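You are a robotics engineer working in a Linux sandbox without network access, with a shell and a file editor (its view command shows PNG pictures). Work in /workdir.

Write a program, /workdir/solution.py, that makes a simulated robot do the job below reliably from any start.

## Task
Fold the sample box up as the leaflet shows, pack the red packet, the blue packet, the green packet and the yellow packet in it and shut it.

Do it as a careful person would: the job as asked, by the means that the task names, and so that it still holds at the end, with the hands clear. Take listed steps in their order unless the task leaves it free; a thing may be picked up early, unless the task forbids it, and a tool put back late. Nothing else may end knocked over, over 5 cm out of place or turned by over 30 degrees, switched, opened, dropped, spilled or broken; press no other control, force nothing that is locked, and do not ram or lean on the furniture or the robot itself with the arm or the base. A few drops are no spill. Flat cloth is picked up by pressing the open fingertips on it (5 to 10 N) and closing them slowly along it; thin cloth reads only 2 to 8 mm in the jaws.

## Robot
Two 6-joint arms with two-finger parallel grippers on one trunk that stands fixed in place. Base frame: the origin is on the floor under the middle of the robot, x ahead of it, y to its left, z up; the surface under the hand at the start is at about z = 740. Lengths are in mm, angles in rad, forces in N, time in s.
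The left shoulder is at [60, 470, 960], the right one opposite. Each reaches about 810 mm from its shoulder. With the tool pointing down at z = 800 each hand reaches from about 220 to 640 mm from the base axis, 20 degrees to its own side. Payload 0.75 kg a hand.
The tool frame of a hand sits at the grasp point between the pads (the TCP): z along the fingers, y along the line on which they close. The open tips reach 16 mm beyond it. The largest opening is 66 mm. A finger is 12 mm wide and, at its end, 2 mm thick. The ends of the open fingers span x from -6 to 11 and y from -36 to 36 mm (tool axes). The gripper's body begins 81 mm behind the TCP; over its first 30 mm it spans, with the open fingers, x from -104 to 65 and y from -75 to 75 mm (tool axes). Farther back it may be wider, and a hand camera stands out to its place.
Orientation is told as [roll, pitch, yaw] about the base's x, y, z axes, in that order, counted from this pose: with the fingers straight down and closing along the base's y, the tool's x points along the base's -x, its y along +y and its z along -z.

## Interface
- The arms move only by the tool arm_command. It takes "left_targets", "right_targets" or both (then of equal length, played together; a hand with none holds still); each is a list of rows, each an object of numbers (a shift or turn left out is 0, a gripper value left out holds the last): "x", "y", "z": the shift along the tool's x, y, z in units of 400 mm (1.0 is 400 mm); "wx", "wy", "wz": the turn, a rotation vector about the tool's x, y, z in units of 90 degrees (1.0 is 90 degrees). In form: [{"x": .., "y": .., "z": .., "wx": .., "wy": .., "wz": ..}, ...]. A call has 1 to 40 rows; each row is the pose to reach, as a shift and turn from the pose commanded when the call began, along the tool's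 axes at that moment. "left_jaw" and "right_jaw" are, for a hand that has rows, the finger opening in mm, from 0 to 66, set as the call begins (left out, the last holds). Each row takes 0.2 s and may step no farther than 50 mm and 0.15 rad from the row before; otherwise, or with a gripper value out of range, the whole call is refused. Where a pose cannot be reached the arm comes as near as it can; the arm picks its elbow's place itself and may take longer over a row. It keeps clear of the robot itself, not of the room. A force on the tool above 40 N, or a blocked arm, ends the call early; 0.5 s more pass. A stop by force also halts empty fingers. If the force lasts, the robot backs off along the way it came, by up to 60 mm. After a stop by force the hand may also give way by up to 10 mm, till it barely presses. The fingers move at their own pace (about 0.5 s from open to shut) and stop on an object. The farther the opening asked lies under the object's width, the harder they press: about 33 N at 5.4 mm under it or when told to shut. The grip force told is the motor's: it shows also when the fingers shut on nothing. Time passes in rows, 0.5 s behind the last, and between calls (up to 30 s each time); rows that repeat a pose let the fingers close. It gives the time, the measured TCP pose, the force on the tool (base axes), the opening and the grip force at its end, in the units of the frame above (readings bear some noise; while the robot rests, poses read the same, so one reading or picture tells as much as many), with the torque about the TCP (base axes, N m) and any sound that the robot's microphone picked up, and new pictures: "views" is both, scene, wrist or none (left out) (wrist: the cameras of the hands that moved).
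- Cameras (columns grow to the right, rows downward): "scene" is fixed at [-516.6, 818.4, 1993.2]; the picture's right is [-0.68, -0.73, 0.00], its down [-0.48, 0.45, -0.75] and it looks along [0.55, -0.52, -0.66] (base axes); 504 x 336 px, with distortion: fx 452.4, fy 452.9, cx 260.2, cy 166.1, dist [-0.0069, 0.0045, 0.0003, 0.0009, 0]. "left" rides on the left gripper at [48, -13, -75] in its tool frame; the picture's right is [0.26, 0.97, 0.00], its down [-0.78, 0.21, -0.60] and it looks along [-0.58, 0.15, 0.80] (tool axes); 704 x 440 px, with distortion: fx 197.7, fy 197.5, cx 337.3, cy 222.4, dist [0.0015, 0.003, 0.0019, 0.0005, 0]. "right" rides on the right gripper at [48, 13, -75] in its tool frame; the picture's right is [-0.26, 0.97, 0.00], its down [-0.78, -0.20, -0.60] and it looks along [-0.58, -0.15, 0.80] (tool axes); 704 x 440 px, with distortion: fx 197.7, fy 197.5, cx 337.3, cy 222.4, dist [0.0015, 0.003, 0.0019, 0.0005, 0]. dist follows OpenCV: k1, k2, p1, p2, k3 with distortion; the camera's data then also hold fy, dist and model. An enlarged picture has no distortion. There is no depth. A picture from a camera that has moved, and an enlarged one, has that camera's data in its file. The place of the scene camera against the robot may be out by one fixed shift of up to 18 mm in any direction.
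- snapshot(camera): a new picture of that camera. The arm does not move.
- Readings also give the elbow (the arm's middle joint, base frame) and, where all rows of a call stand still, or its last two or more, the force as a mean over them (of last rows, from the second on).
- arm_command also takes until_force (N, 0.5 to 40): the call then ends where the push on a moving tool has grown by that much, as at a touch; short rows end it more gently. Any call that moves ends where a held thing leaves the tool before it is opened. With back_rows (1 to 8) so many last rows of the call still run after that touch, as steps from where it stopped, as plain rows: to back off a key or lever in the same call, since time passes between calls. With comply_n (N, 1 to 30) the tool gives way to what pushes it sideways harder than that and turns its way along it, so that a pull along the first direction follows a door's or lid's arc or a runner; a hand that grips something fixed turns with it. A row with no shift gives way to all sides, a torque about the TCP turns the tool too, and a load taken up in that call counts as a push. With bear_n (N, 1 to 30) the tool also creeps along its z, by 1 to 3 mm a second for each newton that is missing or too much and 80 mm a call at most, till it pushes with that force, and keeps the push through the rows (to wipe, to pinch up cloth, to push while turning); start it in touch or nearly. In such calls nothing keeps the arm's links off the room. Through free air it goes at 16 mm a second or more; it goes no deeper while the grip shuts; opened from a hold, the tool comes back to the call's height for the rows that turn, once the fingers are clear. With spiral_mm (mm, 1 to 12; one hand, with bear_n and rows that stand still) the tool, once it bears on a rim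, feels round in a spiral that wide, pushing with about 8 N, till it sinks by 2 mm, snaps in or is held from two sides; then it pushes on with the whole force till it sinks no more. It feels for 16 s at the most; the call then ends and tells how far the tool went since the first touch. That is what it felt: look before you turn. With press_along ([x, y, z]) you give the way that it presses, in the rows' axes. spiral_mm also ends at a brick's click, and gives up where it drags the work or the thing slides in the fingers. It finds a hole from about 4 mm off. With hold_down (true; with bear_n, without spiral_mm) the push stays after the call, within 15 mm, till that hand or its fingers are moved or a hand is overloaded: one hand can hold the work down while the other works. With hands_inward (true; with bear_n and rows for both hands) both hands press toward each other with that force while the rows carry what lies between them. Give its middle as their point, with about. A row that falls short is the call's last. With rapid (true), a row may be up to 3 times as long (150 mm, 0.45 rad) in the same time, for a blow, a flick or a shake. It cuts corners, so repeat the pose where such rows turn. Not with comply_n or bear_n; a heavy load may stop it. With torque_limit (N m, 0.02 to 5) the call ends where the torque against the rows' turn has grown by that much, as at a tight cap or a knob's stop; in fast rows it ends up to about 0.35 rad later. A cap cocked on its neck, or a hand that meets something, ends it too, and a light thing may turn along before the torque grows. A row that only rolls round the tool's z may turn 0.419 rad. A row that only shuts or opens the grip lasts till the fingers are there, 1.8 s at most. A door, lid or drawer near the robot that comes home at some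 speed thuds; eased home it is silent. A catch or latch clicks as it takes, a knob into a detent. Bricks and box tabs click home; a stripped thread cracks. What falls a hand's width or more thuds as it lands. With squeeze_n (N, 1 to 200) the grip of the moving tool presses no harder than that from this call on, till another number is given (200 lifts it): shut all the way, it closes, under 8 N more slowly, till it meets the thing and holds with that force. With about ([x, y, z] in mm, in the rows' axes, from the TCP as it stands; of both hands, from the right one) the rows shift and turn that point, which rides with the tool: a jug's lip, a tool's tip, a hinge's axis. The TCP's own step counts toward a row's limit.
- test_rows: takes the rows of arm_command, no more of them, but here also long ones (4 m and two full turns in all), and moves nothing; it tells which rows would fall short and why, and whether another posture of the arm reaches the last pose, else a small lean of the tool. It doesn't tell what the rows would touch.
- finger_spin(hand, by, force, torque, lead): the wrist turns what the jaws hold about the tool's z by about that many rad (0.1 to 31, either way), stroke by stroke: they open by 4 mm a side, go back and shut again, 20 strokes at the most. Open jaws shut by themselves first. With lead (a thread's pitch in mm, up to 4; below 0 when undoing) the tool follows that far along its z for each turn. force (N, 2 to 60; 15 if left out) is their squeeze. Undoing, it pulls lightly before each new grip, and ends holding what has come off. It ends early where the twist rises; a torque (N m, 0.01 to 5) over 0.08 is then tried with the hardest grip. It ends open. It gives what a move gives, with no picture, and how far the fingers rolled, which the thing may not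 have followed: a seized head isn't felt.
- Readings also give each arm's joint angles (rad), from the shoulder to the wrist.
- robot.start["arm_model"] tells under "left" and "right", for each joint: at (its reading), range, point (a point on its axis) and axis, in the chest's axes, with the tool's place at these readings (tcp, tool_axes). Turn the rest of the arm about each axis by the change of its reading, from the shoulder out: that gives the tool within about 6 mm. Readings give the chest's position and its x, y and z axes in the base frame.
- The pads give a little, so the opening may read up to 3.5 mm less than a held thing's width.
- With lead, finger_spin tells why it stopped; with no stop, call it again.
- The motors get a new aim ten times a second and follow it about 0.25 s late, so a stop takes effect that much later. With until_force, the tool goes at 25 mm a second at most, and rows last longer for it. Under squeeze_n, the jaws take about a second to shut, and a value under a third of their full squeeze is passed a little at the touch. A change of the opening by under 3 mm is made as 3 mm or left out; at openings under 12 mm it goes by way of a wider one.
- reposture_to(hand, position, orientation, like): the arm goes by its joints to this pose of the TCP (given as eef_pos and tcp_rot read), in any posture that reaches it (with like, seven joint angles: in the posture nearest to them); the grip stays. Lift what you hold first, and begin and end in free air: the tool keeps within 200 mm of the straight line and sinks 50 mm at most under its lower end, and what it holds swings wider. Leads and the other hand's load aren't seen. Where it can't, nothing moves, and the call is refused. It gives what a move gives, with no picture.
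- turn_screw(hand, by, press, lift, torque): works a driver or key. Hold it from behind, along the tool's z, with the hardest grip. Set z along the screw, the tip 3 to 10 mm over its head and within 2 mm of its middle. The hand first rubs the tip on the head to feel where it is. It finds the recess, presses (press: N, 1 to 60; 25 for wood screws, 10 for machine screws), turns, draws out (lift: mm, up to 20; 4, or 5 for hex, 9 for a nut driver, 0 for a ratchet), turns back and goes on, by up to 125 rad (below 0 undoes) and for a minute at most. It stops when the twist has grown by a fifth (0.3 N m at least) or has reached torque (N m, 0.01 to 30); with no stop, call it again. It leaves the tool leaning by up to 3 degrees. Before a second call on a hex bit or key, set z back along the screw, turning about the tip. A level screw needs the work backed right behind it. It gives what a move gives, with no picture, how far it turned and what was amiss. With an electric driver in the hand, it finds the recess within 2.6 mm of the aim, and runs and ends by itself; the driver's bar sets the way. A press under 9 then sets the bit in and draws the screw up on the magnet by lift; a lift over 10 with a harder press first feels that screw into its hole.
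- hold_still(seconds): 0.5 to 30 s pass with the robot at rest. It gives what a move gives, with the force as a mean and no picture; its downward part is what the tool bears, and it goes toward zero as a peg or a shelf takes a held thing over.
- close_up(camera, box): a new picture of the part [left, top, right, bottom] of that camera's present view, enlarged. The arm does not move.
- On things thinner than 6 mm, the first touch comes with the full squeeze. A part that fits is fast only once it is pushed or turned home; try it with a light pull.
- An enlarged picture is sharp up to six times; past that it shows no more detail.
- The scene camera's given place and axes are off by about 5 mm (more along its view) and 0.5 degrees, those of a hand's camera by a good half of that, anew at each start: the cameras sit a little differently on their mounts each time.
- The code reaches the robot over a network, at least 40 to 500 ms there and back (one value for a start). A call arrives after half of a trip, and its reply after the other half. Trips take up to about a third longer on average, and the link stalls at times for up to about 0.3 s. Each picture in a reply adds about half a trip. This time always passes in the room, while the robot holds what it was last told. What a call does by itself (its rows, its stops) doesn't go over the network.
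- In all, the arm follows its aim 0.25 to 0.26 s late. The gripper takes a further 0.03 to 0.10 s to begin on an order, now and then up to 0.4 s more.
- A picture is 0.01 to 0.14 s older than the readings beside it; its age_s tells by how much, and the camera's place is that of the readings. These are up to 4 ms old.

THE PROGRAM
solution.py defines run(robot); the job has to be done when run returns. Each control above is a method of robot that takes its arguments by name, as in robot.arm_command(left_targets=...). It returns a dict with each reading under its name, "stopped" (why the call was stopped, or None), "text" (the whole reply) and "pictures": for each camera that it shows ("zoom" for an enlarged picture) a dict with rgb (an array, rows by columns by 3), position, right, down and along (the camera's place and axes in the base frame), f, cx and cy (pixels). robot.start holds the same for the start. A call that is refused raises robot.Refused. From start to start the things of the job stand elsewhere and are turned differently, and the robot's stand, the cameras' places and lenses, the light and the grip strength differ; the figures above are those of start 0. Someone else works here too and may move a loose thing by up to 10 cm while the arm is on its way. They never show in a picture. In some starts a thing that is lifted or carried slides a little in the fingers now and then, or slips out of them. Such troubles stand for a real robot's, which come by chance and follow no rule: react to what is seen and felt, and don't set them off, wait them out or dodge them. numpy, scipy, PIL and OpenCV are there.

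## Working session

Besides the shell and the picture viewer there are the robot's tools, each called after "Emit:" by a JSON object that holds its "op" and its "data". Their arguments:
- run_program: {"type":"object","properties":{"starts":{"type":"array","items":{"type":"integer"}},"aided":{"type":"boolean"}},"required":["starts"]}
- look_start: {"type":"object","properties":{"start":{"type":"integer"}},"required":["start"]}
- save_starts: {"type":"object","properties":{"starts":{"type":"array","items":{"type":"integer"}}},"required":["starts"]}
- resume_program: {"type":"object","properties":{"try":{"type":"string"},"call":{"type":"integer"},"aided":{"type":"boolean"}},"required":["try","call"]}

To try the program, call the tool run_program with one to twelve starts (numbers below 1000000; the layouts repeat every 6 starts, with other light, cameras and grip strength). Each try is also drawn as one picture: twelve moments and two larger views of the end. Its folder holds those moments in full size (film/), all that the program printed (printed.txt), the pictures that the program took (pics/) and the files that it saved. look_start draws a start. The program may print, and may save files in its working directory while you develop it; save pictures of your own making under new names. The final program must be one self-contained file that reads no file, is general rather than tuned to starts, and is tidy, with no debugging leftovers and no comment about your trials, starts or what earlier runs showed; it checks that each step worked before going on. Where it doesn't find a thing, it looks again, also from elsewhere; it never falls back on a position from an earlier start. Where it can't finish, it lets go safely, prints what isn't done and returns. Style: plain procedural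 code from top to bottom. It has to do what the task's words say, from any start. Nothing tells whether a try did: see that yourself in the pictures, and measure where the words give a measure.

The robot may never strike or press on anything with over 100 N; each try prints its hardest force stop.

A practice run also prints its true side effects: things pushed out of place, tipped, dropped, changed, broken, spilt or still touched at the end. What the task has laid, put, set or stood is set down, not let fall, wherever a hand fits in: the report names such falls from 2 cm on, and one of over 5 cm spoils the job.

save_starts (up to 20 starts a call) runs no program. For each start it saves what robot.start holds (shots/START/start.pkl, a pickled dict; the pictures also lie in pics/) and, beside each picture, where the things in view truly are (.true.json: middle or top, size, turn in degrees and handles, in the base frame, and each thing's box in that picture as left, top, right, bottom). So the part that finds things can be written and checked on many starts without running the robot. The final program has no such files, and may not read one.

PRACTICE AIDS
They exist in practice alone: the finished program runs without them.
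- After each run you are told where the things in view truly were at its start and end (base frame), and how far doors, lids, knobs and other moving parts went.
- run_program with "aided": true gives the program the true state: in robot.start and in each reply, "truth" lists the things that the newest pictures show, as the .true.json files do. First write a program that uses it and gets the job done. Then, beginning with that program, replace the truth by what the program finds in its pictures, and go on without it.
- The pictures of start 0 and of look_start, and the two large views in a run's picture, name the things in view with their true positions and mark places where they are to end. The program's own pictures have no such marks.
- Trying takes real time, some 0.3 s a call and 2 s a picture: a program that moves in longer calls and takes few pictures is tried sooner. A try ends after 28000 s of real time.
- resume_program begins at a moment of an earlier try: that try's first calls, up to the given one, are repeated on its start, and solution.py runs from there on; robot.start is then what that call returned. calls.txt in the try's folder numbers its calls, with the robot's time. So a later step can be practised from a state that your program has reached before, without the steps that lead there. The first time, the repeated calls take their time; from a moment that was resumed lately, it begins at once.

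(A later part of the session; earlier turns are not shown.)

```bash
cd /workdir && cat dev/s2.py
```

```text
# ---------------------------------------------------------------- the box

HALF = 1.5  # half the thickness of the card


def mirrored(outline):
    return [(-x, y) for x, y in outline[::-1]]


def symmetric(half):
    return half + mirrored(half)


# name: (parent, point on the crease, direction of the crease, outline), all on the flat blank
PANELS = {
    "floor": (None, (0, 0), (1, 0), symmetric([(101.5, -81.5), (101.5, 81.5)])),
    "front": ("floor", (0, -81.5), (-1, 0), symmetric([(103, -131.5), (103, -81.5)])),
    "top": ("front", (0, -131.5), (-1, 0), symmetric([(99, -138), (99, -131.5)])),
    "inner": ("top", (0, -138), (-1, 0), symmetric([(96, -187.5), (98.7, -138)])),
    "back": ("floor", (0, 81.5), (1, 0), symmetric([(101.5, 81.5), (101.5, 132)])),
    "lid": ("back", (0, 132), (1, 0), symmetric([(97, 132), (97, 284.5)])),
    "tuck": ("lid", (0, 284.5), (1, 0), symmetric([(91.7, 284.5), (80.3, 326)])),
}
for sign, end, flip in ((-1, "near", mirrored), (1, "far", list)):
    PANELS[f"{end} side"] = ("floor", (sign * 101.5, 0), (0, -sign),
                             flip([(101.5, -79), (151.7, -79), (151.7, 79), (101.5, 79)]))
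    PANELS[f"{end} front ear"] = (f"{end} side", (0, -78.5), (-1, 0), flip(
        [(104.7, -139), (139.5, -139), (149.5, -119.3), (149.5, -78.5), (104.7, -78.5)]))
    PANELS[f"{end} back ear"] = (f"{end} side", (0, 78.5), (1, 0), flip(
        [(104.7, 78.5), (149.5, 78.5), (149.5, 115.8), (139.3, 135.5), (104.7, 135.5)]))
    PANELS[f"{end} wing"] = ("lid", (sign * 97, 0), (0, -sign), flip(
        [(97, 138), (105.7, 139.7), (113.3, 144.7), (122, 154.4), (131.2, 168.3), (139, 184.2), (139, 261.3),
         (97, 277.8)]))
    PANELS[f"{end} tab"] = ("inner", (0, -187.5), (-1, 0), flip(
        [(40, -190.7), (72, -190.7), (72, -187.5), (40, -187.5)]))
NAMES = list(PANELS)
CREASES = [n for n in NAMES[1:] if "tab" not in n]


def with_children(name):
    return [name] + [c for n in NAMES if PANELS[n][0] == name for c in with_children(n)]


def rim(name, spacing):
    """Points along the outline of a panel, with the direction of the outline at each."""
    corners = np.array(PANELS[name][3], float)
    points = []
    for a, b in zip(corners, np.roll(corners, -1, 0)):
        count = max(1, int(norm(b - a) / spacing))
        points += [np.r_[a + (b - a) * (i + 0.5) / count, (b - a) / norm(b - a)] for i in range(count)]
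    return np.array(points)


def on_panel(name, points):
    corners = np.array(PANELS[name][3], float)
    edges = np.roll(corners, -1, 0) - corners
    return (((points[:, None] - corners) * edges[:, ::-1] * (1, -1)).sum(-1) < 0).all(1)


def box_frame(place=None):
    x, y, yaw = box["place"] if place is None else place
    return pose(rz(yaw), (x, y, TABLE + HALF))


def in_box(x, y, z=HALF):
    return moved(box_frame(), (x, y, z))


def panel_frames(angles=None, place=None):
    """For each panel, the motion from the flat blank to the table, with some crease angles replaced."""
    angle = {**box["angle"], **(angles or {})}
    frames = {"floor": box_frame(place)}
    for name in NAMES[1:]:
        parent, point, (ax, ay), _ = PANELS[name]
        a, point = rad(angle.get(name, 0)), np.r_[point, 0]
        r = rx(ax * a) if ax else ry(ay * a)
        frames[name] = frames[parent] @ pose(r, point - r @ point)
    return frames


def crease(name, along=0, frames=None):
    """A point on a crease, its direction, and the outward and inward directions of the parent panel."""
    parent, point, direction, _ = PANELS[name]
    frame = (frames or panel_frames())[parent]
    axis, up = frame[:3, :2] @ direction, frame[:3, 2]
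    return moved(frame, np.r_[point + along * np.abs(direction), 0]), axis, np.cross(up, axis), up


RIM = np.vstack([np.column_stack([rim(n, 4), np.full(len(rim(n, 4)), i)]) for i, n in enumerate(NAMES)])
SLABS = {n: np.array([(x, y, z) for x, y in PANELS[n][3] for z in (-HALF, HALF)]) for n in NAMES}
CARRIES = np.array([[n in with_children(c) for c in CREASES] for n in NAMES])
PACKET = np.array([76, 47, 26.0])
PACKET_CORNERS = np.array(list(itertools.product((-0.5, 0.5), (-0.5, 0.5), (0, 1)))) * PACKET


def obstacles(but=()):
    """Points on everything that stands up from the table."""
    frames = panel_frames()
    points = np.vstack([moved(frames[n], np.vstack([np.c_[rim(n, 25)[:, :2], np.zeros(len(rim(n, 25)))], SLABS[n]]))
                        for n in NAMES if n not in but] + [moved(p["pose"], PACKET_CORNERS) for p in packets.values()])
    return points[points[:, 2] > TABLE + 8]


# ---------------------------------------------------------------- seeing

def picture_pose(picture):
    axes = np.column_stack([picture["right"], picture["down"], picture["along"]])
    return pose(Rotation.from_matrix(axes).as_matrix(), picture["position"])


def make_view(picture, camera):
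    """A picture with its camera pose and its colours, balanced on the teal cloth of the table."""
    rgb = cv2.GaussianBlur(picture["rgb"].astype(np.float32), (0, 0), 0.8) + 4
    red, green, blue = np.moveaxis(rgb, 2, 0)
    warm, sandy, lit = np.log(red / green), np.log(green / blue), rgb.max(2) > 28
    cloth = (warm < -0.18) & (np.abs(sandy) < 0.25) & lit
    if cloth.mean() > 0.03:
        warm, sandy = warm - np.median(warm[cloth]) - 0.32, sandy - np.median(sandy[cloth]) + 0.05
    card = (warm > 0.12) & (sandy > 0.21) & lit
    cloth = (warm < -0.08) & (np.abs(sandy - 0.05) < 0.24) & lit
    masks = {"red": (warm > 0.8) & (sandy < 0.22), "blue": (warm < -0.12) & (sandy < -0.24),
             "green": (warm < -0.3) & (sandy > 0.25), "yellow": (warm < 0.45) & (sandy > 0.95)}
    return {"picture": picture, "camera": camera, "contrast": red - green,
            "tone": card.astype(np.float32) - cloth, **{c: mask & lit for c, mask in masks.items()}}


def take_view(name):
    picture = call("snapshot", camera=name)["pictures"][name]
    camera = camera_pose(name, joints(name), arms[name]["errors"]) if name in HANDS else picture_pose(picture)
    return make_view(picture, camera)


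def project(view, points):
    """Pixels of points, and the points in the camera's frame."""
    p, camera = view["picture"], view["camera"]
    local = (points - camera[:3, 3]) @ camera[:3, :3]
    x, y = (np.clip(local[..., i] / np.maximum(local[..., 2], 1), -20, 20) for i in (0, 1))
    k1, k2, p1, p2, k3 = p.get("dist", np.zeros(5))
    r = np.minimum(x * x + y * y, 6)
    gain = 1 + r * (k1 + r * (k2 + r * k3))
    x, y = x * gain + 2 * p1 * x * y + p2 * (r + 2 * x * x), y * gain + p1 * (r + 2 * y * y) + 2 * p2 * x * y
    return np.stack([p["cx"] + p["f"] * x, p["cy"] + p.get("fy", p["f"]) * y], -1), local


def sample(image, pixels, smooth=False):
    """Values of an image at pixels; zero outside it."""
    if smooth:
        return cv2.remap(image, pixels.astype(np.float32), None, cv2.INTER_LINEAR, borderMode=cv2.BORDER_REPLICATE)
    u, v = np.moveaxis(np.rint(pixels).astype(int), -1, 0)
    rows, columns = image.shape
    return image[v % rows, u % columns] * ((u >= 0) & (u < columns) & (v >= 0) & (v < rows))


def render(view, frames, names=NAMES, mask=None):
    """The mask of the pixels that the panels cover."""
    mask = np.zeros(view["tone"].shape, np.uint8) if mask is None else mask.copy()
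    for name in names:
        corners = SLABS[name]
        halves = (corners + np.roll(corners, 2, 0)) / 2
        pixels, local = project(view, moved(frames[name], np.vstack([corners, halves])))
        if (local[:, 2] > 5).sum() > 3:
            cv2.fillConvexPoly(mask, cv2.convexHull(np.int32(pixels[local[:, 2] > 5] * 16)), 1, shift=4)
    return mask


def silhouette(view, frames):
    """Points on the outline of the box as a camera sees it: panel, position, pixel and outward direction."""
    panel = RIM[:, 4].astype(int)
    m = np.array([frames[n] for n in NAMES])[panel]
    middle = np.einsum("nij,nj->ni", m[:, :3, :2], RIM[:, :2]) + m[:, :3, 3]
    along, face = np.einsum("nij,nj->ni", m[:, :3, :2], RIM[:, 2:4]), m[:, :3, 2]
    pixel = project(view, middle)[0]
    out = (project(view, middle + along)[0] - pixel)[:, ::-1] * (1, -1)
    out /= norm(out, axis=1, keepdims=True) + 1e-9

    def outwards(direction):
        return np.sign(((project(view, middle + direction)[0] - pixel) * out).sum(1))[:, None]

    out *= outwards(np.cross(along, face))
    points = middle + face * HALF * outwards(face)
    pixel, local = project(view, points)
    keep = (local[:, 2] > 25) & (pixel > 4).all(1) & (pixel < np.array(view["tone"].shape[::-1]) - 5).all(1)
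    keep &= sample(render(view, frames), pixel + 2.2 * out) == 0
    return panel[keep], points[keep], pixel[keep], out[keep]


def match_edges(view, frames, reach):
    """For each outline point, the nearest place within reach where card gives way to cloth."""
    panel, points, pixel, out = silhouette(view, frames)
    if not len(panel):
        return panel, points, pixel, out
    offsets = np.arange(-reach - 3, reach + 4.0)
    lines = pixel[:, None] + offsets[:, None] * out[:, None]
    profile, tone = sample(view["contrast"], lines, smooth=True), sample(view["tone"], lines)
    slope = profile[:, :-2] - profile[:, 2:]
    before, here, after = slope[:, 1:-3], slope[:, 2:-2], slope[:, 3:-1]
    edge = (here >= before) & (here > after) & (here > 0.4 * (profile[:, :-6] - profile[:, 6:]))
    edge &= (tone[:, :-6] > 0) & (tone[:, 6:] < 0)
    at = np.arange(len(panel)), np.where(edge, np.abs(offsets[3:-3]), np.inf).argmin(1)
    fraction = 0.5 * (before - after)[at] / np.minimum((before - 2 * here + after)[at], -1e-6)
    found, seen = edge.any(1), pixel + (offsets[3:-3][at[1]] + fraction)[:, None] * out
    return panel[found], points[found], seen[found], out[found]


def fit(views, reaches, place_spread, angle_spread, camera_spread):
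    """Adjusts the box and the cameras until the outline meets the edges in the pictures.

    The spreads tell how far each may be off. Returns the information matrix and the misses in pixels.
    """
    shared = 3 + len(CREASES)
    spread = np.r_[place_spread, place_spread, place_spread / 150, rad([angle_spread.get(n, 0) for n in CREASES]),
                   np.tile(np.repeat(camera_spread, 3), len(views))] + 1e-6
    change, prior = np.zeros(len(spread)), np.diag(spread ** -2.0)
    for reach in reaches:
        frames = panel_frames()
        pivots, axes = np.array([crease(n, 0, frames)[:2] for n in CREASES]).transpose(1, 0, 2)
        slopes, misses = [], []
        for i, view in enumerate(views):
            panel, points, seen, out = match_edges(view, frames, reach)
            pixel, local = project(view, points)
            camera, depth = view["camera"], local[:, 2:]
            pull = np.c_[out, -(out * local[:, :2]).sum(1, keepdims=True) / depth] @ camera[:3, :3].T
            pull *= view["picture"]["f"] / depth
            j = np.zeros((len(points), len(spread)))
            j[:, :2], j[:, 2] = pull[:, :2], np.cross(points - frames["floor"][:3, 3], pull)[:, 2]
            j[:, 3:shared] = (np.cross(axes, points[:, None] - pivots) * pull[:, None]).sum(-1) * CARRIES[panel]
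            j[:, shared + 6 * i:shared + 6 * i + 6] = -np.c_[pull, np.cross(points - camera[:3, 3], pull)]
            slopes.append(j)
            misses.append(((pixel - seen) * out).sum(1))
        j, miss, step = np.vstack(slopes), np.concatenate(misses), np.zeros(len(spread))
        for narrowing in (3, 4.5, 6, 7.5):
            scale = max(reach / narrowing, 0.5)
            weight = 1 / (1 + ((miss + j @ step) / scale) ** 2) ** 2 / scale ** 2
            information = j.T @ (j * weight[:, None]) + prior
            step = -np.linalg.solve(information, j.T @ (weight * miss) + prior @ change)
        change += step
        box["place"] = box["place"] + step[:3]
        for name, d in zip(CREASES, np.degrees(step[3:shared])):
            box["angle"][name] = box["angle"].get(name, 0) + d
        for view, d in zip(views, step[shared:].reshape(-1, 6)):
            view["camera"] = twist(d, view["camera"][:3, 3]) @ view["camera"]
    return information, np.abs(miss + j @ step)


def mismatch(views):
    """The share of the visible outline that has cloth inside it or card outside it."""
    good = bad = 0
    for view in views:
        frames = panel_frames()
        _, points, pixel, out = silhouette(view, frames)
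        margin = (2 + 3 * view["picture"]["f"] / project(view, points)[1][:, 2:]) * out
        inside, outside = sample(view["tone"], pixel - margin), sample(view["tone"], pixel + margin)
        clear = sample(cv2.dilate(render(view, frames), np.ones((3, 3))), pixel + margin) == 0
        good += (clear & (inside > 0) & (outside < 0)).sum()
        bad += (clear & (inside == outside) & (inside != 0)).sum()
    return (bad + 1) / (good + bad + 1)


def search_place(views, reach, step, yaw_reach, yaw_step, loose=()):
    """Tries a grid of places for the one that has card inside the panels and cloth around them."""
    frames, swung = panel_frames(), [c for n in loose for c in with_children(n)]
    rims = {n: rim(n, 22) for n in CREASES + ["floor"] if n not in swung and n != "top"}
    inside, outside = (np.vstack([moved(frames[n], np.c_[r[:, :2] + d * r[:, :1:-1] * (-1, 1), 0 * r[:, 0]])
                                  for n, r in rims.items()]) for d in (4, -6))
    probes = []
    for view in views:
        covered = sum(render(view, panel_frames({n: a for n in loose})) for a in (0, 45, 90))
        clear = outside[sample(covered, project(view, outside)[0]) == 0]
        probes.append((view, np.vstack([inside, clear]), np.r_[np.ones(len(inside)), -np.ones(len(clear))]))
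    offsets = np.array([(x, y, 0.0) for x, y in itertools.product(range(-reach, reach + 1, step), repeat=2)])
    best = (-np.inf, None)
    for degrees in range(-yaw_reach, yaw_reach + 1, yaw_step):
        spin = turn(-DOWN, degrees, frames["floor"][:3, 3])
        score = sum(sample(view["tone"], project(view, moved(spin, points) + offsets[:, None])[0]) @ wanted
                    for view, points, wanted in probes) - norm(offsets, axis=1) / 40 - abs(degrees) / 60
        if score.max() > best[0]:
            best = (score.max(), offsets[score.argmax()] + (0, 0, rad(degrees)))
    box["place"] = box["place"] + best[1]


def search_angle(views, name):
    """Tries all angles of a crease for the one whose outline covers card and spares cloth."""
    swung, now = with_children(name), box["angle"].get(name, 0)
    still = [render(v, panel_frames(), [n for n in NAMES if n not in swung]) for v in views]

    def score(a):
        frames = panel_frames({name: a})
        return sum(v["tone"][render(v, frames, swung, mask) > 0].sum() for v, mask in zip(views, still)) - abs(a - now) / 2

    box["angle"][name] = max([now, *range(0, 121, 4)], key=score)


def refit(views, loose=()):
    """Finds the box anew, where the named creases may have turned by any amount."""
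    search_place(views, 24, 4, 6, 2, loose)
    for name in list(loose) * min(len(loose), 2):
        search_angle(views, name)
    fit(views, (8, 5), 6, {n: 5 for n in loose}, (0.1, 0.0003))
    for name in loose:
        search_angle(views, name)
    fit(views, (5, 4, 3, 2), 3, {n: 4 if n in loose else 0.4 for n in CREASES}, (0.15, 0.0004))


def camera_at(h, position, target):
    """The pose that puts a hand's camera at a position, with the target in the part not hidden by the fingers."""
    sight = target - position
    p = tool(position, sight, np.cross(sight, DOWN))
    return p @ pose(ry(rad(7)) @ rz(rad(-15 * MIRROR[h]))) @ shift(-48, -13 * MIRROR[h], 91)


def post(h):
    """The pose from which a hand looks along the box, out of the other hand's way."""
    stand, target = ((0, 395), (0, 190)) if h == "left" else ((0, -255), (0, -50))
    away = np.maximum(in_box(*stand)[:2] - SHOULDER[h][:2], (240, -np.inf))
    position = SHOULDER[h][:2] + away * min(1, 490 / norm(away))
    return camera_at(h, np.r_[position, TABLE + 375], in_box(*target))


def park(h):
    if norm(diff(aim(h), post(h)) * np.repeat([1, 300], 3)) > 40:
        travel(h, post(h), jaw=6)


def look(*loose, hands=HANDS):
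    """Takes the hands to their posts and finds the box, where the named creases may have turned."""
    for h in sorted(hands, key=lambda h: aim(h)[2, 3]):
        park(h)
    views = [take_view(h) for h in hands]
    keep(views, loose)  #dev
    refit(views, loose)
    if mismatch(views) > 0.15:
        log("  search wide", mismatch(views))  #dev
        search_place(views, 144, 12, 42, 6, loose)
        refit(views, loose)
    compare("look", mismatch(views))  #dev
    return views


def calibrate_view(h):
    """Sights the flat blank and solves for the errors of the arm from all its sightings so far."""
    arm, view = arms[h], take_view(h)
    keep([view], ("cal", h, joints(h)))  #dev
    information, miss = fit([view], (30, 30, 20, 12, 8, 5, 3, 2)[2 * (len(arm["sightings"]) > 2):], 0, {}, (12, 0.07))
    if (miss < 1).sum() < 60 or (miss < 1).mean() < 0.8:
        log("cal BAD", h, len(miss), (miss < 1).sum())  #dev
        return
    cov = 9 * inv(information)[-6:, -6:] + np.diag(np.repeat([0.2, 0.001], 3)) ** 2
    arm["sightings"].append((joints(h), view["camera"], np.linalg.cholesky(inv(cov)).T))

    def misses(x):
        return np.concatenate([weight @ diff(camera_pose(h, q, x * CALIBRATION_SPREAD), camera)
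                               for q, camera, weight in arm["sightings"]])

    x = arm["errors"] / CALIBRATION_SPREAD
    for tolerance in (1e9, 1e9, 30, 30):
        r = misses(x)
        j = np.column_stack([(misses(x + e * 1e-3) - r) / 1e-3 for e in np.eye(18)])
        weight = np.repeat(1 / (1 + (r.reshape(-1, 6) ** 2).sum(1) / tolerance), 6)
        x = x - np.linalg.solve(j.T @ (j * weight[:, None]) + np.eye(18), j.T @ (weight * r) + x)
    arm["errors"] = x * CALIBRATION_SPREAD
    arm["unmount"] = inv(twist(arm["errors"][12:], BENCH))
    arm["chi"] = (misses(x).reshape(-1, 6) ** 2).sum(1)  #dev


def outward(h, point):
    away = (point - SHOULDER[h]) * (1, 1, 0)
    return away / norm(away)


def calibrate():
    """Learns where the fingertips and cameras truly are, with the flat blank as the ruler."""
    spots = (((-70, 60, 150), 5, 0, 0), ((-110, 120, 90), 25, 0.3, -60), ((-20, 90, 110), 15, -0.3, 50),
             ((20, 0, 130), 40, 0, -30), ((-100, -20, 100), 10, 0.25, -85), ((-60, 50, 70), 35, -0.25, 25))
    for h in HANDS:
        s, arms[h]["sightings"] = -MIRROR[h], []
        park(h)
        calibrate_view(h)
        for (x, y, z), lean, sideways, roll in spots:
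            point = moved(box_frame(), (x, s * y - 40 * (s < 0), z))
            away, closing = outward(h, point), rz(box["place"][2] + rad(s * roll))[:, 1]
            for more in range(0, 60, 5):
                target = tool(point, between(DOWN, away, lean + more) + s * sideways * np.cross(away, DOWN), closing)
                q = joints_for(h, target)
                if q is not None and q[2] > 0.65:
                    travel(h, target)
                    calibrate_view(h)
                    break
        park(h)
        calibrate_view(h)
        log("cal", h, arms[h]["chi"], arms[h]["errors"][:6] * 1000, arms[h]["errors"][6:9], arms[h]["errors"][12:15])  #dev
        if len(arms[h]["sightings"]) < 4:
            raise RuntimeError("the blank could not be seen well enough")
    # The blank was first placed by the scene camera; what both arms agree on is that camera's error.
    common = twist(-np.mean([arms[h]["errors"][12:] for h in HANDS], 0) * (1, 1, 0, 0, 0, 1), BENCH)
    for arm in arms.values():
        mount = common @ twist(arm["errors"][12:], BENCH)
        arm["errors"][12:], arm["unmount"] = diff(mount @ shift(*BENCH), shift(*BENCH)), inv(mount)
    frame = common @ box_frame()
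    box["place"] = np.r_[frame[:2, 3], np.arctan2(frame[1, 0], frame[0, 0])]


def find_blank():
    """Finds the flat blank anywhere on the table, and calibrates the arms on it."""
    box["place"] = np.array([420.0, 0, 0])
    views = [take_view(h) for h in HANDS]
    for h, y in (("right", -400), ("left", 400)):
        travel(h, tool((300, y, 1000), DOWN, (0, 1, 0)), jaw=66)
    scene = take_view("scene")
    search_place([scene] + views, 340, 20, 70, 7)
    search_place([scene], 36, 6, 9, 3)
    fit([scene], (6, 4, 3, 2), 10, {}, (0, 0))
    compare("blank", mismatch([scene]))  #dev
    calibrate()
    look()


def packet_faces(band):
    """The coloured faces of a packet, each with its outward direction: the band on top and the walls of the tray."""
    x, y, z = PACKET * (0.5, 0.5, 1)
    faces = [([(-x, -band, z), (x, -band, z), (x, band, z), (-x, band, z)], (0, 0, 1))]
    for s in (-1, 1):
        faces += [([(s * x, -y, 0), (s * x, y, 0), (s * x, y, z), (s * x, -y, z)], (s, 0, 0)),
                  ([(-x, s * y, 0), (x, s * y, 0), (x, s * y, 19), (-x, s * y, 19)], (0, s, 0))]
    return [np.array(part, float) for part in zip(*faces)]


def match_packet(view, patch, middle):
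    """The pose of a packet near a point that covers a patch of pixels best, and the overlap, from 0 to 1."""
    left, top, columns, rows = cv2.boundingRect(patch) + np.array([-40, -40, 80, 80])
    patch = np.pad(patch, 40)[top + 40:top + 40 + rows, left + 40:left + 40 + columns]

    def place(x):
        return pose(rz(x[2] / 40), (x[0], x[1], TABLE + 1))

    def overlap(x):
        eye, drawn = moved(inv(place(x)), view["camera"][:3, 3]), np.zeros_like(patch)
        shown = corners[((eye - corners[:, 0]) * normals).sum(1) > 0]
        for pixels in project(view, moved(place(x), shown))[0] - (left, top):
            cv2.fillConvexPoly(drawn, np.int32(pixels * 16), 1, shift=4)
        return (drawn & patch).sum() / (drawn | patch).sum()

    fits = []
    for corners, normals in (packet_faces(12), packet_faces(23)):  # right way up, or upside down
        x = max((np.r_[middle[:2], 40 * rad(a)] for a in range(0, 180, 15)), key=overlap)
        for step in (8, 8, 8, 4, 4, 4, 2, 2, 2, 1, 1, 1, 0.5, 0.5):
            for axis in np.eye(3):
                x = max((x, x + step * axis, x - step * axis), key=overlap)
        fits.append({"pose": place(x), "match": overlap(x)})
    return max(fits, key=lambda f: f["match"])


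def find_packet(colour, view):
    """The packet that fits a patch of a colour on the table best, or None."""
    picture, camera = view["picture"], view["camera"]
    count, labels = cv2.connectedComponents(cv2.dilate(view[colour].astype(np.uint8), np.ones((7, 7))))
    fits = []
    for label in range(1, count):
        patch = ((labels == label) & view[colour]).astype(np.uint8)
        centre = np.argwhere(patch).mean(0)[::-1]
        ray = camera[:3, :3] @ np.r_[(centre - (picture["cx"], picture["cy"])) / picture["f"], 1]
        depth = (TABLE + 22 - camera[2, 3]) / ray[2]
        middle, scale = camera[:3, 3] + depth * ray, depth / picture["f"]
        if depth > 0 and patch.sum() * scale ** 2 > 250 and norm((middle - BENCH)[:2] * (1.4, 1)) < 600:
            lettering = np.ones((int(3 / scale) * 2 + 1,) * 2)
            fits.append(match_packet(view, cv2.morphologyEx(patch, cv2.MORPH_CLOSE, lettering), middle))
    return max(fits, key=lambda f: f["match"], default=None)
```

```bash
cd /workdir && cat dev/s3.py
```

```text
# ---------------------------------------------------------------- planning

def hand_parts(jaw):
    """Boxes round the gripper's body, its camera and its finger carriers, in the fingertips' frame."""
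    body, carriers = 52 + 0.35 * jaw, jaw / 2 + 34
    return np.array([[[-104, -body, -230], [65, body, -97]], [[22, -36, -115], [72, 36, -76]],
                     [[-16, -carriers, -97], [16, carriers, -60]]])


def hand_points(p, jaw):
    grid = np.array(list(itertools.product(np.linspace(0, 1, 5), np.linspace(0, 1, 4), np.linspace(0, 1, 3))))
    fingers = [(3, s * jaw / 2, -d) for s in (-1, 1) for d in (0, 30)]
    return moved(p, np.vstack([low + grid * (high - low) for low, high in hand_parts(jaw)] + [fingers]))


BODY = np.array(list(itertools.product((-104, 65), (-1, 1), (-97, -127))) + [(0, 0, -216)])


def strain(h, p, jaw):
    """How near a pose is to the limits of the arm, to the table and to the robot's platform."""
    q, body = joints_for(h, p), moved(p, BODY * (1, 52 + 0.35 * jaw, 1))
    if q is None:
        return np.inf
    spare, ahead = np.minimum(q - LOWEST, HIGHEST - q).min(), body[body[:, 2] < 860, 0].min(initial=999)
    if q[2] < 0.55 or q[4] < 0.22 or abs(q[3]) > 2.4 or spare < 0.06 or body[:, 2].min() < TABLE + 8 or ahead < 178:
        return np.inf
    return np.maximum([3 - 3 * q[2], 2.5 - 5 * q[4], 1 - 5 * spare, abs(q[3]) - 1.5, (200 - ahead) / 30], 0).sum()


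def risk(h, poses, jaw, points=np.zeros((0, 3))):
    """The worst strain, or nearness to the given points, over some poses."""
    worst, parts = 0, hand_parts(jaw)
    for p in poses:
        worst = max(worst, strain(h, p, jaw))
        if worst == np.inf:
            break
        local = moved(inv(p), points)
        gap = np.maximum(parts[:, :1] - local, local - parts[:, 1:]).max(-1).min(initial=99)
        worst = max(worst, (max(0, 22 - gap) / 10) ** 2)
    return worst


def choose(cost, *options):
    """The cheapest combination of options."""
    best = min(itertools.product(*options), key=lambda o: cost(*o))
    log("  choose", cost.__qualname__.split(".")[0], best, round(cost(*best), 1))  #dev
    if cost(*best) > 12:
        raise RuntimeError("there is no room for the hand")
    return best


def towards(goal, count):
    """Motions that take the box from its place to another one."""
    here = box["place"]
    return [box_frame(here + (goal - here) * part) @ inv(box_frame()) for part in np.linspace(0, 1, count)]


def distance_to(goal):
    return norm((goal - box["place"]) * (1, 1, 200))


def set_down(h, target, jaw):
    travel(h, shift(z=25) @ target, jaw)
    go(h, shift(z=6) @ target, step=10, free=True)
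    go(h, target, step=3)


# ---------------------------------------------------------------- moving the box

def drag_blank(goal):
    """Slides the flat blank to a place with the fingertips of both hands."""
    spots = {"left": ((-40, 220), (-70, 170), (40, 180)), "right": ((-40, -107), (-75, -160), (40, -107))}
    force = 15

    def stance(h, spot, lean):
        away = outward(h, in_box(*spot))
        return tool(in_box(*spot), between(DOWN, away, lean), np.cross(away, DOWN)) @ shift(-9)

    for _ in range(4):
        if distance_to(goal) < 14:
            return
        paths = {}
        for h in HANDS:
            start = stance(h, *choose(lambda spot, lean: lean / 30 + spots[h].index(spot) / 4 + risk(
                h, [m @ stance(h, spot, lean) for m in towards(goal, 3)], 12), spots[h], range(5, 46, 5)))
            paths[h] = [m @ start for m in towards(goal, int(distance_to(goal) / 10) + 3)]
            set_down(h, start, 12)
            press(h, force * DOWN)
        headings = {h: np.diff([p[:3, 3] for p in paths[h]], axis=0) for h in HANDS}
        go_together({h: paths[h][1:] for h in HANDS},
                    {h: [force * (DOWN + 0.4 * d / norm(d)) for d in headings[h]] for h in HANDS}, rest=1)
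        state("dragged")  #dev
        box["place"] = goal
        go_together({h: [tip(h)] for h in HANDS}, {h: [6 * DOWN] for h in HANDS})
        for h in HANDS:
            lift_off(h)
        look()
    raise RuntimeError("the blank would not slide to the working place")


def lay_blank(goal):
    far = distance_to(goal) > 140
    drag_blank(goal)
    if far:
        calibrate()
        D.pop("off", None)  #dev
        look()


def across(name, along, lean, flip):
    """Tool poses round a crease: by the angle of the fingers, their distance from it and an outward offset."""
    point, axis, out, up = crease(name, along)

    def at(angle, reach, offset=0):
        radial, normal = between(out, up, angle), between(out, up, angle - 90)
        return tool(point + radial * reach + normal * offset, between(-radial, axis, lean), flip * normal) @ shift(-3)

    return at


def follow_pinch(h, name):
    """A pinched flap lies between the fingers, so they tell how far the box has shifted."""
    point, _, out, _ = crease(name)
    p = tip(h)
    box["place"] = box["place"] + np.r_[out[:2] * (p[:3, 1] @ (p[:3, 3] - point)) / (p[:3, 1] @ out), 0]


def take_wall(h, grip, squeeze=20):
    travel(h, grip @ shift(z=-50), jaw=36)
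    go(h, grip, step=12, free=True)
    set_jaw(h, 0, squeeze_n=squeeze)
    state("  wall", h)  #dev
    if not 0.3 < width(h) < 8:
        raise RuntimeError("the fingers missed the wall")


def leave_wall(h):
    set_jaw(h, 36)
    go(h, aim(h) @ shift(z=-50), push=np.zeros(3), step=15, free=True)


def carry(goal):
    """Slides the box to a place by its near wall."""
    name = "near side"
    for _ in range(3):
        if distance_to(goal) < 14:
            return
        angle, around = min(box["angle"][name], 87.5), obstacles([name])

        def cost(h, along, lean, flip):
            p = across(name, along, lean, flip)(angle, 25)
            return abs(lean) / 20 + abs(along) / 100 + max(
                risk(h, [p, p @ shift(z=-45)], 36, around), risk(h, [m @ p for m in towards(goal, 3)], 36))

        h, *style = choose(cost, HANDS, (0, -35, 35), (0, -10, 10, -20, 20), (1, -1))
        take_wall(h, across(name, *style)(angle, 25))
        follow_pinch(h, name)
        go(h, [m @ aim(h) for m in towards(goal, int(distance_to(goal) / 12) + 2)[1:]], rest=1)
        box["place"] = goal
        leave_wall(h)
        look()
    raise RuntimeError("the box would not slide to the working place")


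# ---------------------------------------------------------------- folding flaps that lie flat

FLAPS = {"side": (50.0, (-55, -25, 0, 25, 55)), "wing": (42.0, (198, 222, 246)), "tuck": (41.5, (-60, -30, 0, 30, 60))}


def prise_up(name, squeeze):
    """Presses one fingertip beside the crease and tips the hand over it, so the other lifts the flap's edge."""
    length, places = FLAPS[name[-4:]]
    angle, around = rad(box["angle"].get(name, 0)), obstacles(with_children(name))

    def arc(along, flip, jaw):
        at = across(name, along, 0, flip)
        foot = np.sqrt(min(jaw, 63) ** 2 - (length * np.sin(angle)) ** 2) - length * np.cos(angle)
        return lambda a: at(90 + a, between(HALF, foot, a) + 1, jaw / 2 + 0.3 + between(-foot, HALF, a))

    h, along, flip, top = choose(lambda h, along, flip, top: (54 - top) / 12 + risk(
        h, [arc(along, flip, 66)(a) for a in (0, top / 2, top)], 60, around), HANDS, places, (1, -1), (54, 48, 42))
    set_down(h, arc(along, flip, 66)(-2.4), 66)
    press(h, 12 * DOWN)
    set_jaw(h, 44, squeeze_n=5)
    state("  squeeze", h)  #dev
    at = arc(along, flip, max(width(h), length))
    go(h, at(0), push=30 * DOWN, rate=0.04)
    go(h, at(2), rate=0.02, squeeze_n=squeeze)
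    state(f"  N{squeeze}", h)  #dev
    go(h, [at(a) for a in np.linspace(6, top, 12)], rate=0.08)
    state("  top", h)  #dev
    if link["reply"][h + "_grip_force"] > 3:
        wait(6)
    go(h, [at(a) for a in np.linspace(top, top - 15, 4)], push=12 * DOWN)
    set_jaw(h, 66)
    go(h, shift(z=40) @ at(top - 15), push=np.zeros(3), step=12)


def overbend(name, wanted, place):
    """Takes a raised flap between the fingers and bends it far past upright, as card springs back."""
    length, places = FLAPS[name[-4:]]
    angle, around = box["angle"][name], obstacles(with_children(name))

    def grip(steeper):
        """Distance from the crease, offset and opening for fingers that stand steeper than the flap."""
        d, plane = rad(steeper), rad(angle + steeper)
        edge = length * np.sin(d) + HALF * np.cos(d)
        reach = max(18 * np.cos(d), (HALF + (edge + 8) * np.cos(plane)) / np.sin(plane),
                    (16 + 0.75 * edge / np.tan(plane)) * (steeper < 40))
        face = reach * np.tan(d) - HALF / np.cos(d)
        return reach, (edge + face) / 2, abs(edge - face)

    def plan(h, along, lean, flip, steeper):
        flat, plane = steeper < 40, angle + steeper
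        if plane < 55 or flat and angle < 34:
            return np.inf, angle
        reach, offset, jaw = grip(steeper)
        at, (point, axis, _, _) = across(name, along, lean, flip), crease(name)
        worst = risk(h, [at(plane, reach, offset), shift(z=20) @ at(plane, reach + 45, offset)], 66, around)
        held, start = (at(plane, 22), plane) if flat else (at(plane, reach, offset), angle)
        end, slide = start, towards(place, 2)[flat]
        while end < wanted and worst < np.inf:
            p = slide @ turn(axis, min(end + 8, wanted) - start, point) @ held
            further = risk(h, [p], 3 if flat else jaw, moved(slide, around))
            if further > 4:
                break
            end, worst = min(end + 8, wanted), max(worst, further)
        return worst + (wanted - end) / 12 + abs(lean) / 40 + steeper / 30, end

    style = choose(lambda *o: plan(*o)[0], HANDS, places[::2], (0, -12, 12), (1, -1), (0, 10, 20, 27, 34, 44, 50))
    h, steeper, end = style[0], style[-1], plan(*style)[1]
    flat, plane, at = steeper < 40, angle + steeper, across(name, *style[1:4])
    reach, offset, jaw = grip(steeper)
    wide = 0 if flat else 6
    travel(h, shift(z=20) @ at(plane, reach + 45, offset + wide), jaw + 29)
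    go(h, at(plane, reach + 30, offset + wide), step=15, free=True)
    if not flat:
        go(h, at(plane, reach + 3, offset + wide), step=8)
        set_jaw(h, jaw + 14)
    go(h, at(plane, reach, offset), step=7)
    state("  around", h)  #dev
    set_jaw(h, 0 if flat else jaw - 12, squeeze_n=20 if flat else 12)
    state("  grip", h)  #dev
    held, start = aim(h), angle
    if flat:
        follow_pinch(h, name)
        point, axis, _, _ = crease(name)
        start = np.clip(90, plane, end)
        upright = turn(axis, start - plane, point) @ tip(h)
        go(h, [turn(axis, (start - plane) / 2, point) @ tip(h)]
           + [m @ upright for m in towards(place, int(distance_to(place) / 10) + 2)], push=2 * DOWN)
        held, box["place"] = aim(h), place
    point, axis, _, _ = crease(name)

    def swing(a, b):
        return [turn(axis, x - start, point) @ held for x in np.linspace(a, b, int(abs(b - a) / 5) + 2)[1:]]

    go(h, swing(start, end), push=2 * DOWN)
    wait(10 if end > 120 else 4)
    state(f"  held {end:.0f}", h)  #dev
    back = swing(end, max(0.6 * end + 2, 60 if flat else start))
    go(h, list(itertools.takewhile(lambda p: strain(h, p, 30) < np.inf, back)) or back[:1], rest=1)
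    set_jaw(h, width(h) + 26)
    go(h, shift(z=10) @ aim(h) @ shift(z=-45), push=np.zeros(3), step=12)
    return end


def stand_up(name, wanted, place):
    """Folds a side, a wing or the tuck until it stands nearly upright by itself."""
    squeezes = itertools.cycle((10.5, 12, 9, 13.5))
    for _ in range(12):
        before, bent = box["angle"].get(name, 0), 0
        if before < 15:
            prise_up(name, next(squeezes))
        else:
            bent = overbend(name, wanted, place)
        look(name)
        log(name, f"{before:.0f} -> {box['angle'][name]:.0f}")  #dev
        if box["angle"][name] > 70 and (bent > wanted - 5 or before > 70):
            return
    raise RuntimeError(f"the {name} would not stand up")
```

```bash
cd /workdir && cat dev/s4.py
```

```text
# ---------------------------------------------------------------- pushing panels with a finger

def slant(along, over, flip):
    """Tool axes that lean along the box and over it, with the fingers closing along it."""
    pointing, closing = between(DOWN, np.array([0, 1, 0]), along), between(np.array([0, 1, 0]), -DOWN, along)
    return rz(box["place"][2]) @ ry(-rad(over)) @ tool((0, 0, 0), pointing, flip * closing)[:3, :3]


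def touch(name, angles, axes, spot, face=-1, jaw=0, side=0):
    """The pose that lays one finger (side 0: both, shut) on a spot of a panel, and the way that it pushes."""
    frame, depth = panel_frames(angles)[name], np.arange(0, 56, 2.5)
    inward, end = -face * frame[:3, 2], np.array([3.3, side * jaw / 2, 1])
    finger = np.array([(x, y, 1 - d) for d in depth for x in (-2.5 - 0.2 * d, 9 + 0.1 * d)
                       for y in ((side * jaw / 2, side * (jaw / 2 + 2 + 0.36 * d)) if side else (-2 - 0.36 * d, 2 + 0.36 * d))])
    offsets = (finger - end) @ axes.T
    meets = on_panel(name, offsets @ frame[:3, :2] + spot) | (finger[:, 2] == 1)
    return pose(axes, moved(frame, (*spot, face * HALF)) - inward * (offsets[meets] @ inward).max() - axes @ end), inward


def hold_floor(h, spots, clear_of):
    """Pins the floor of the box to the table, clear of the poses that the other hand will take."""
    around = np.vstack([obstacles()] + [hand_points(p, 6) for p in clear_of])

    def stance(spot, along, over, flip):
        return touch("floor", {}, slant(MIRROR[h] * along, over, flip), spot, face=1)[0]

    style = choose(lambda spot, along, over, flip: spots.index(spot) / 5 + (abs(along - 20) + abs(over)) / 60 + risk(
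        h, [stance(spot, along, over, flip)], 0, around), spots, (10, 20, 28, 35), (-10, 0, 10, 20), (1, -1))
    set_down(h, stance(*style), 0)
    press(h, 22 * DOWN)
    state("  hold", h)  #dev


def fold_ears(h, wall):
    """Sweeps the two ears at the front or the back inwards, while the other hand holds the box."""
    other, y, top = HANDS[h == "left"], 1 if wall == "back" else -1, 138

    def sweep(name, axes, angles):
        side, spot = PANELS[name][0], (118.5 if "far" in name else -118.5, 122.5 * y)
        yields = box["angle"][side] + np.interp(angles, (0, 20, 90, 135), (0, 4, 0, -4))
        return [list(x) for x in zip(*[touch(name, {name: a, side: b}, axes, spot) for a, b in zip(angles, yields)])]

    def plan(name):
        around = obstacles([name])
        return slant(*choose(lambda along, over, flip: (abs(abs(along) - 35) + abs(over)) / 20 + risk(
            h, sweep(name, slant(along, over, flip), np.linspace(-16, top, 5))[0], 0, around),
            range(-25 * y, -50 * y, -5 * y), (-8, 0, 8, 16), (1, -1)))

    for _ in range(3):
        axes = {n: plan(n) for n in (f"near {wall} ear", f"far {wall} ear") if box["angle"].get(n, 0) < 45}
        if not axes:
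            return
        hold_floor(other, [(0, -20 * y), (0, -50 * y)], [p for n in axes for p in sweep(n, axes[n], (0, 60, top))[0]])
        for name in axes:
            path, inward = sweep(name, axes[name], [-16, *range(0, top, 10), top])
            travel(h, shift(z=55) @ path[0], jaw=0)
            go(h, path[0], step=12, free=True)
            state("  at", h)  #dev
            go(h, path[1:], push=1.5 * np.array(inward[1:]), step=8)
            wait(8)
            state("  pushed", h)  #dev
            go(h, sweep(name, axes[name], np.linspace(top, 0.42 * top, 6))[0], push=np.zeros(3))
            lift_off(h)
            box["angle"][name] = 0.6 * top
        lift_off(other, 80)
        look(*axes)
    raise RuntimeError(f"the {wall} ears would not stay in")


# ---------------------------------------------------------------- the front wall

FRONT = ["front", "top", "inner"]
LATCHED = {"front": 90, "top": 80, "inner": 100}
ROLL_X = -40


def fork(angle, over, flip, short=0):
    """The lower of two open fingers under the edge of the raised front."""
    knee = min(angle, 7)
    axes = slant(np.clip(105 - angle - 2 * knee, 15, 36), over, flip)
    return touch("inner", {"front": angle, "top": knee, "inner": knee}, axes, (-55, -173 - short), jaw=32, side=-flip)


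def straddle(angles, axes, flip, reach, jaw=None):
    """The leading fingertip on the inner wall and the other one on the front wall."""
    frames, spot = panel_frames(angles), (ROLL_X, -138 - reach)
    if jaw is None:
        depth = moved(inv(frames["front"]) @ frames["inner"], (*spot, -HALF))[2] + HALF
        jaw = min(66, abs(depth / (frames["front"][:3, 2] @ axes[:, 1])))
    return touch("inner", angles, axes, spot, jaw=jaw, side=flip)


def curl(front, rolled, over, flip, jaw=None):
    angles = {"front": front, "top": min(0.6 * rolled, 90), "inner": max(0.4 * rolled, rolled - 90)}
    return straddle(angles, slant(np.clip(180 - front - rolled / 2, 0, 45), over, flip), flip, 33, jaw)


def lift_front(grip, over, flip):
    """The left hand tilts the box by its wall, so that the right can get a finger under the front and raise it."""
    def entry(short):
        p = fork(0, over, flip, short)[0]
        return shift(z=TABLE + 3 - moved(p, (3.3, -18 * flip, 1))[2]) @ p

    travel("right", shift(z=25) @ entry(28), jaw=32)
    go("right", entry(28), step=10, free=True)
    point, axis, _, _ = crease("far side")
    go("left", turn(axis, -9.5, point) @ aim("left"), push=-DOWN, step=8)
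    state("  tilted")  #dev
    go("right", entry(0), step=8)
    go("right", *fork(5, over, flip), step=8)
    go("left", grip(box["angle"]["near side"]), step=8)
    go("left", grip(91), push=18 * DOWN, step=8, rest=1)
    state("  lowered")  #dev
    path, inward = zip(*[fork(a, over, flip) for a in range(10, 91, 5)])
    go("right", list(path), push=3.5 * np.array(inward))
    wait(4)
    state("  lifted", "right")  #dev
    go("right", list(path[-2:8:-1]), push=np.zeros(3))
    go("right", aim("right") @ shift(z=-40), step=15, free=True)


def roll_over(over, flip):
    """Curls the inner wall over the ears and down into the box, with one finger holding the front wall up."""
    start, outside = box["angle"]["front"] - 8, shift(*(box_frame()[:3, 1] * -40))
    first = curl(start, 0, over, flip, 14)[0]
    travel("right", outside @ first, jaw=14)
    go("right", first, free=True)
    go("right", [curl(a, 0, over, flip, 14)[0] for a in np.linspace(start + 8, 80, 5)])
    go("right", curl(86, 0, over, flip, 60)[0], jaw=60, rest=1)
    path, inward = zip(*[curl(90, a, over, flip, 60) for a in range(10, 111, 10)])
    closing = [straddle({"front": 90, "top": 80, "inner": 40 + 2 * k}, slant(40 - k, over, flip), flip, 34 + 0.3 * k)[0]
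               for k in range(0, 21, 5)]
    for begin in (0, 4, 4, 4):
        go("right", list(path[begin:]), push=4.5 * np.array(inward[begin:]), rest=1)
        state("  over", "right")  #dev
        go("right", closing, push=2 * DOWN, jaw=0, rate=0.13, rest=1, squeeze_n=10)
        state("  squeezed", "right")  #dev
        if width("right") < 41:
            return
        # An ear that is caught under the inner wall springs free when the wall is let up.
        go("right", [closing[0], *path[:3:-2], curl(76, 40, over, flip, 60)[0]], push=np.zeros(3), jaw=60, rest=2)
        state("  backed", "right")  #dev
    raise RuntimeError("the front wall would not roll over the ears")


def latch(over, flip):
    """Squeezes the inner wall against the front wall, rocking the hand, until the tabs click into their slots."""
    def pinch(along, jaw):
        return pose(slant(along, over, flip), in_box(ROLL_X, jaw / 2 - 83, 12)) @ shift(-3.3)

    for _ in range(8):
        jaw = width("right")
        if jaw > 11:
            go("right", pinch(0, jaw + 4), push=np.zeros(3), jaw=jaw + 4, rest=1)
            go("right", [pinch(3 * k, max(9, jaw + 3 - 3 * k)) for k in range(1, 5)], jaw=0, rest=1, squeeze_n=200)
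        else:  # gripped at a tilt and then levelled, the fingers draw the inner wall down
            go("right", [pinch(0, 16), pinch(16, 16)], jaw=22, rest=1)
            set_jaw("right", 0, squeeze_n=200)
        state("  rolled", "right")  #dev
        go("right", [pinch(5, width("right")), pinch(-5 if jaw < 20 else 0, max(9, width("right") - 3))], rest=2)
        state("  level", "right")  #dev
        if link["clicks"] >= 2:
            break
    go("right", pinch(0, width("right")), push=np.zeros(3))
    set_jaw("right", width("right") + 22)
    lift_off("right", 80)


def roll_front():
    """Raises the front wall and rolls it over the ears, while the left hand holds the box by its near wall."""
    around = obstacles(["near side"] + FRONT)

    def poses(over, flip):
        return [fork(90, over, flip)[0], curl(90, 90, over, flip)[0], curl(90, 180, over, flip)[0]]

    style = choose(lambda *s: s[0] / 10 + risk("right", [fork(5, *s)[0], fork(45, *s)[0]] + poses(*s), 32, around),
                   (0, 5, 10), (1, -1))
    around = np.vstack([around] + [hand_points(p, 32) for p in poses(*style)])
    angle = box["angle"]["near side"]
    wall = choose(lambda along, lean, flip: (abs(along) + abs(lean)) / 50 + risk(
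        "left", [across("near side", along, lean, flip)(a, 22) for a in (angle, 91)], 3, around),
        (-10, 10, 30, 50), (0, -10, -20, -30), (1, -1))
    at = across("near side", *wall)
    take_wall("left", at(angle, 22), 28)
    if box["angle"].get("front", 0) < 35:
        lift_front(lambda a: at(a, 22), *style)
        box["angle"].update({"front": 50, "near side": 91})
        look("front", hands=["right"])
    else:
        go("left", at(91, 22), push=18 * DOWN, step=8, rest=1)
    if box["angle"]["front"] < 35:
        raise RuntimeError("the front wall would not rise")
    link["clicks"] = 0
    roll_over(*style)
    latch(*style)
    box["angle"].update(LATCHED, **{"near side": 89, "far side": 89, "near front ear": 90, "far front ear": 90})
    park("right")
    go("left", at(89, 22), push=np.zeros(3))
    leave_wall("left")
    look("front")
    if box["angle"]["front"] < 80:
        box["angle"].update(top=45, inner=45)
        raise RuntimeError("the tabs of the front wall did not catch")


# ---------------------------------------------------------------- the lid

def raise_lid():
    """Bends the back wall up by a wing of the lid, while the right hand holds the box."""
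    around, (point, axis, _, _) = obstacles(with_children("back")), crease("back")

    def grip(name, along, lean, flip):
        return across(name, along, lean, flip)(box["angle"][name] + 4, 20)

    def cost(name, along, lean, flip, top):
        p = grip(name, along, lean, flip)
        half, full = turn(axis, top / 2 - start, point) @ p, turn(axis, top - start, point) @ p
        return (85 - top) / 15 + abs(lean) / 100 + max(
            risk("left", [p, p @ shift(z=-45)], 36, obstacles([name])), risk("left", [half, full], 3, around),
            risk("left", [half @ shift(z=-45)], 36, around))

    start = box["angle"].get("back", 0)
    *style, top = choose(cost, ("near wing", "far wing"), (198, 222), (-40, -30, 30, 40), (1, -1), (85, 75, 65))
    held = grip(*style)

    def swing(a, b, count):
        return [turn(axis, x - start, point) @ held for x in np.linspace(a, b, count + 1)[1:]]

    hold_floor("right", [(40, -20), (0, -20), (60, -35), (-40, -30)], swing(start, top, 2))
    take_wall("left", held)
    go("left", swing(start, top, 11), step=14)
    wait(8)
    state("  raised")  #dev
    go("left", swing(top, 0.52 * top, 5), step=14)
    leave_wall("left")
    box["angle"]["back"] = 0.45 * top
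    park("left")
    lift_off("right", 80)
    look("back")
    if box["angle"]["back"] < 28:
        raise RuntimeError("the lid would not stay up")
```

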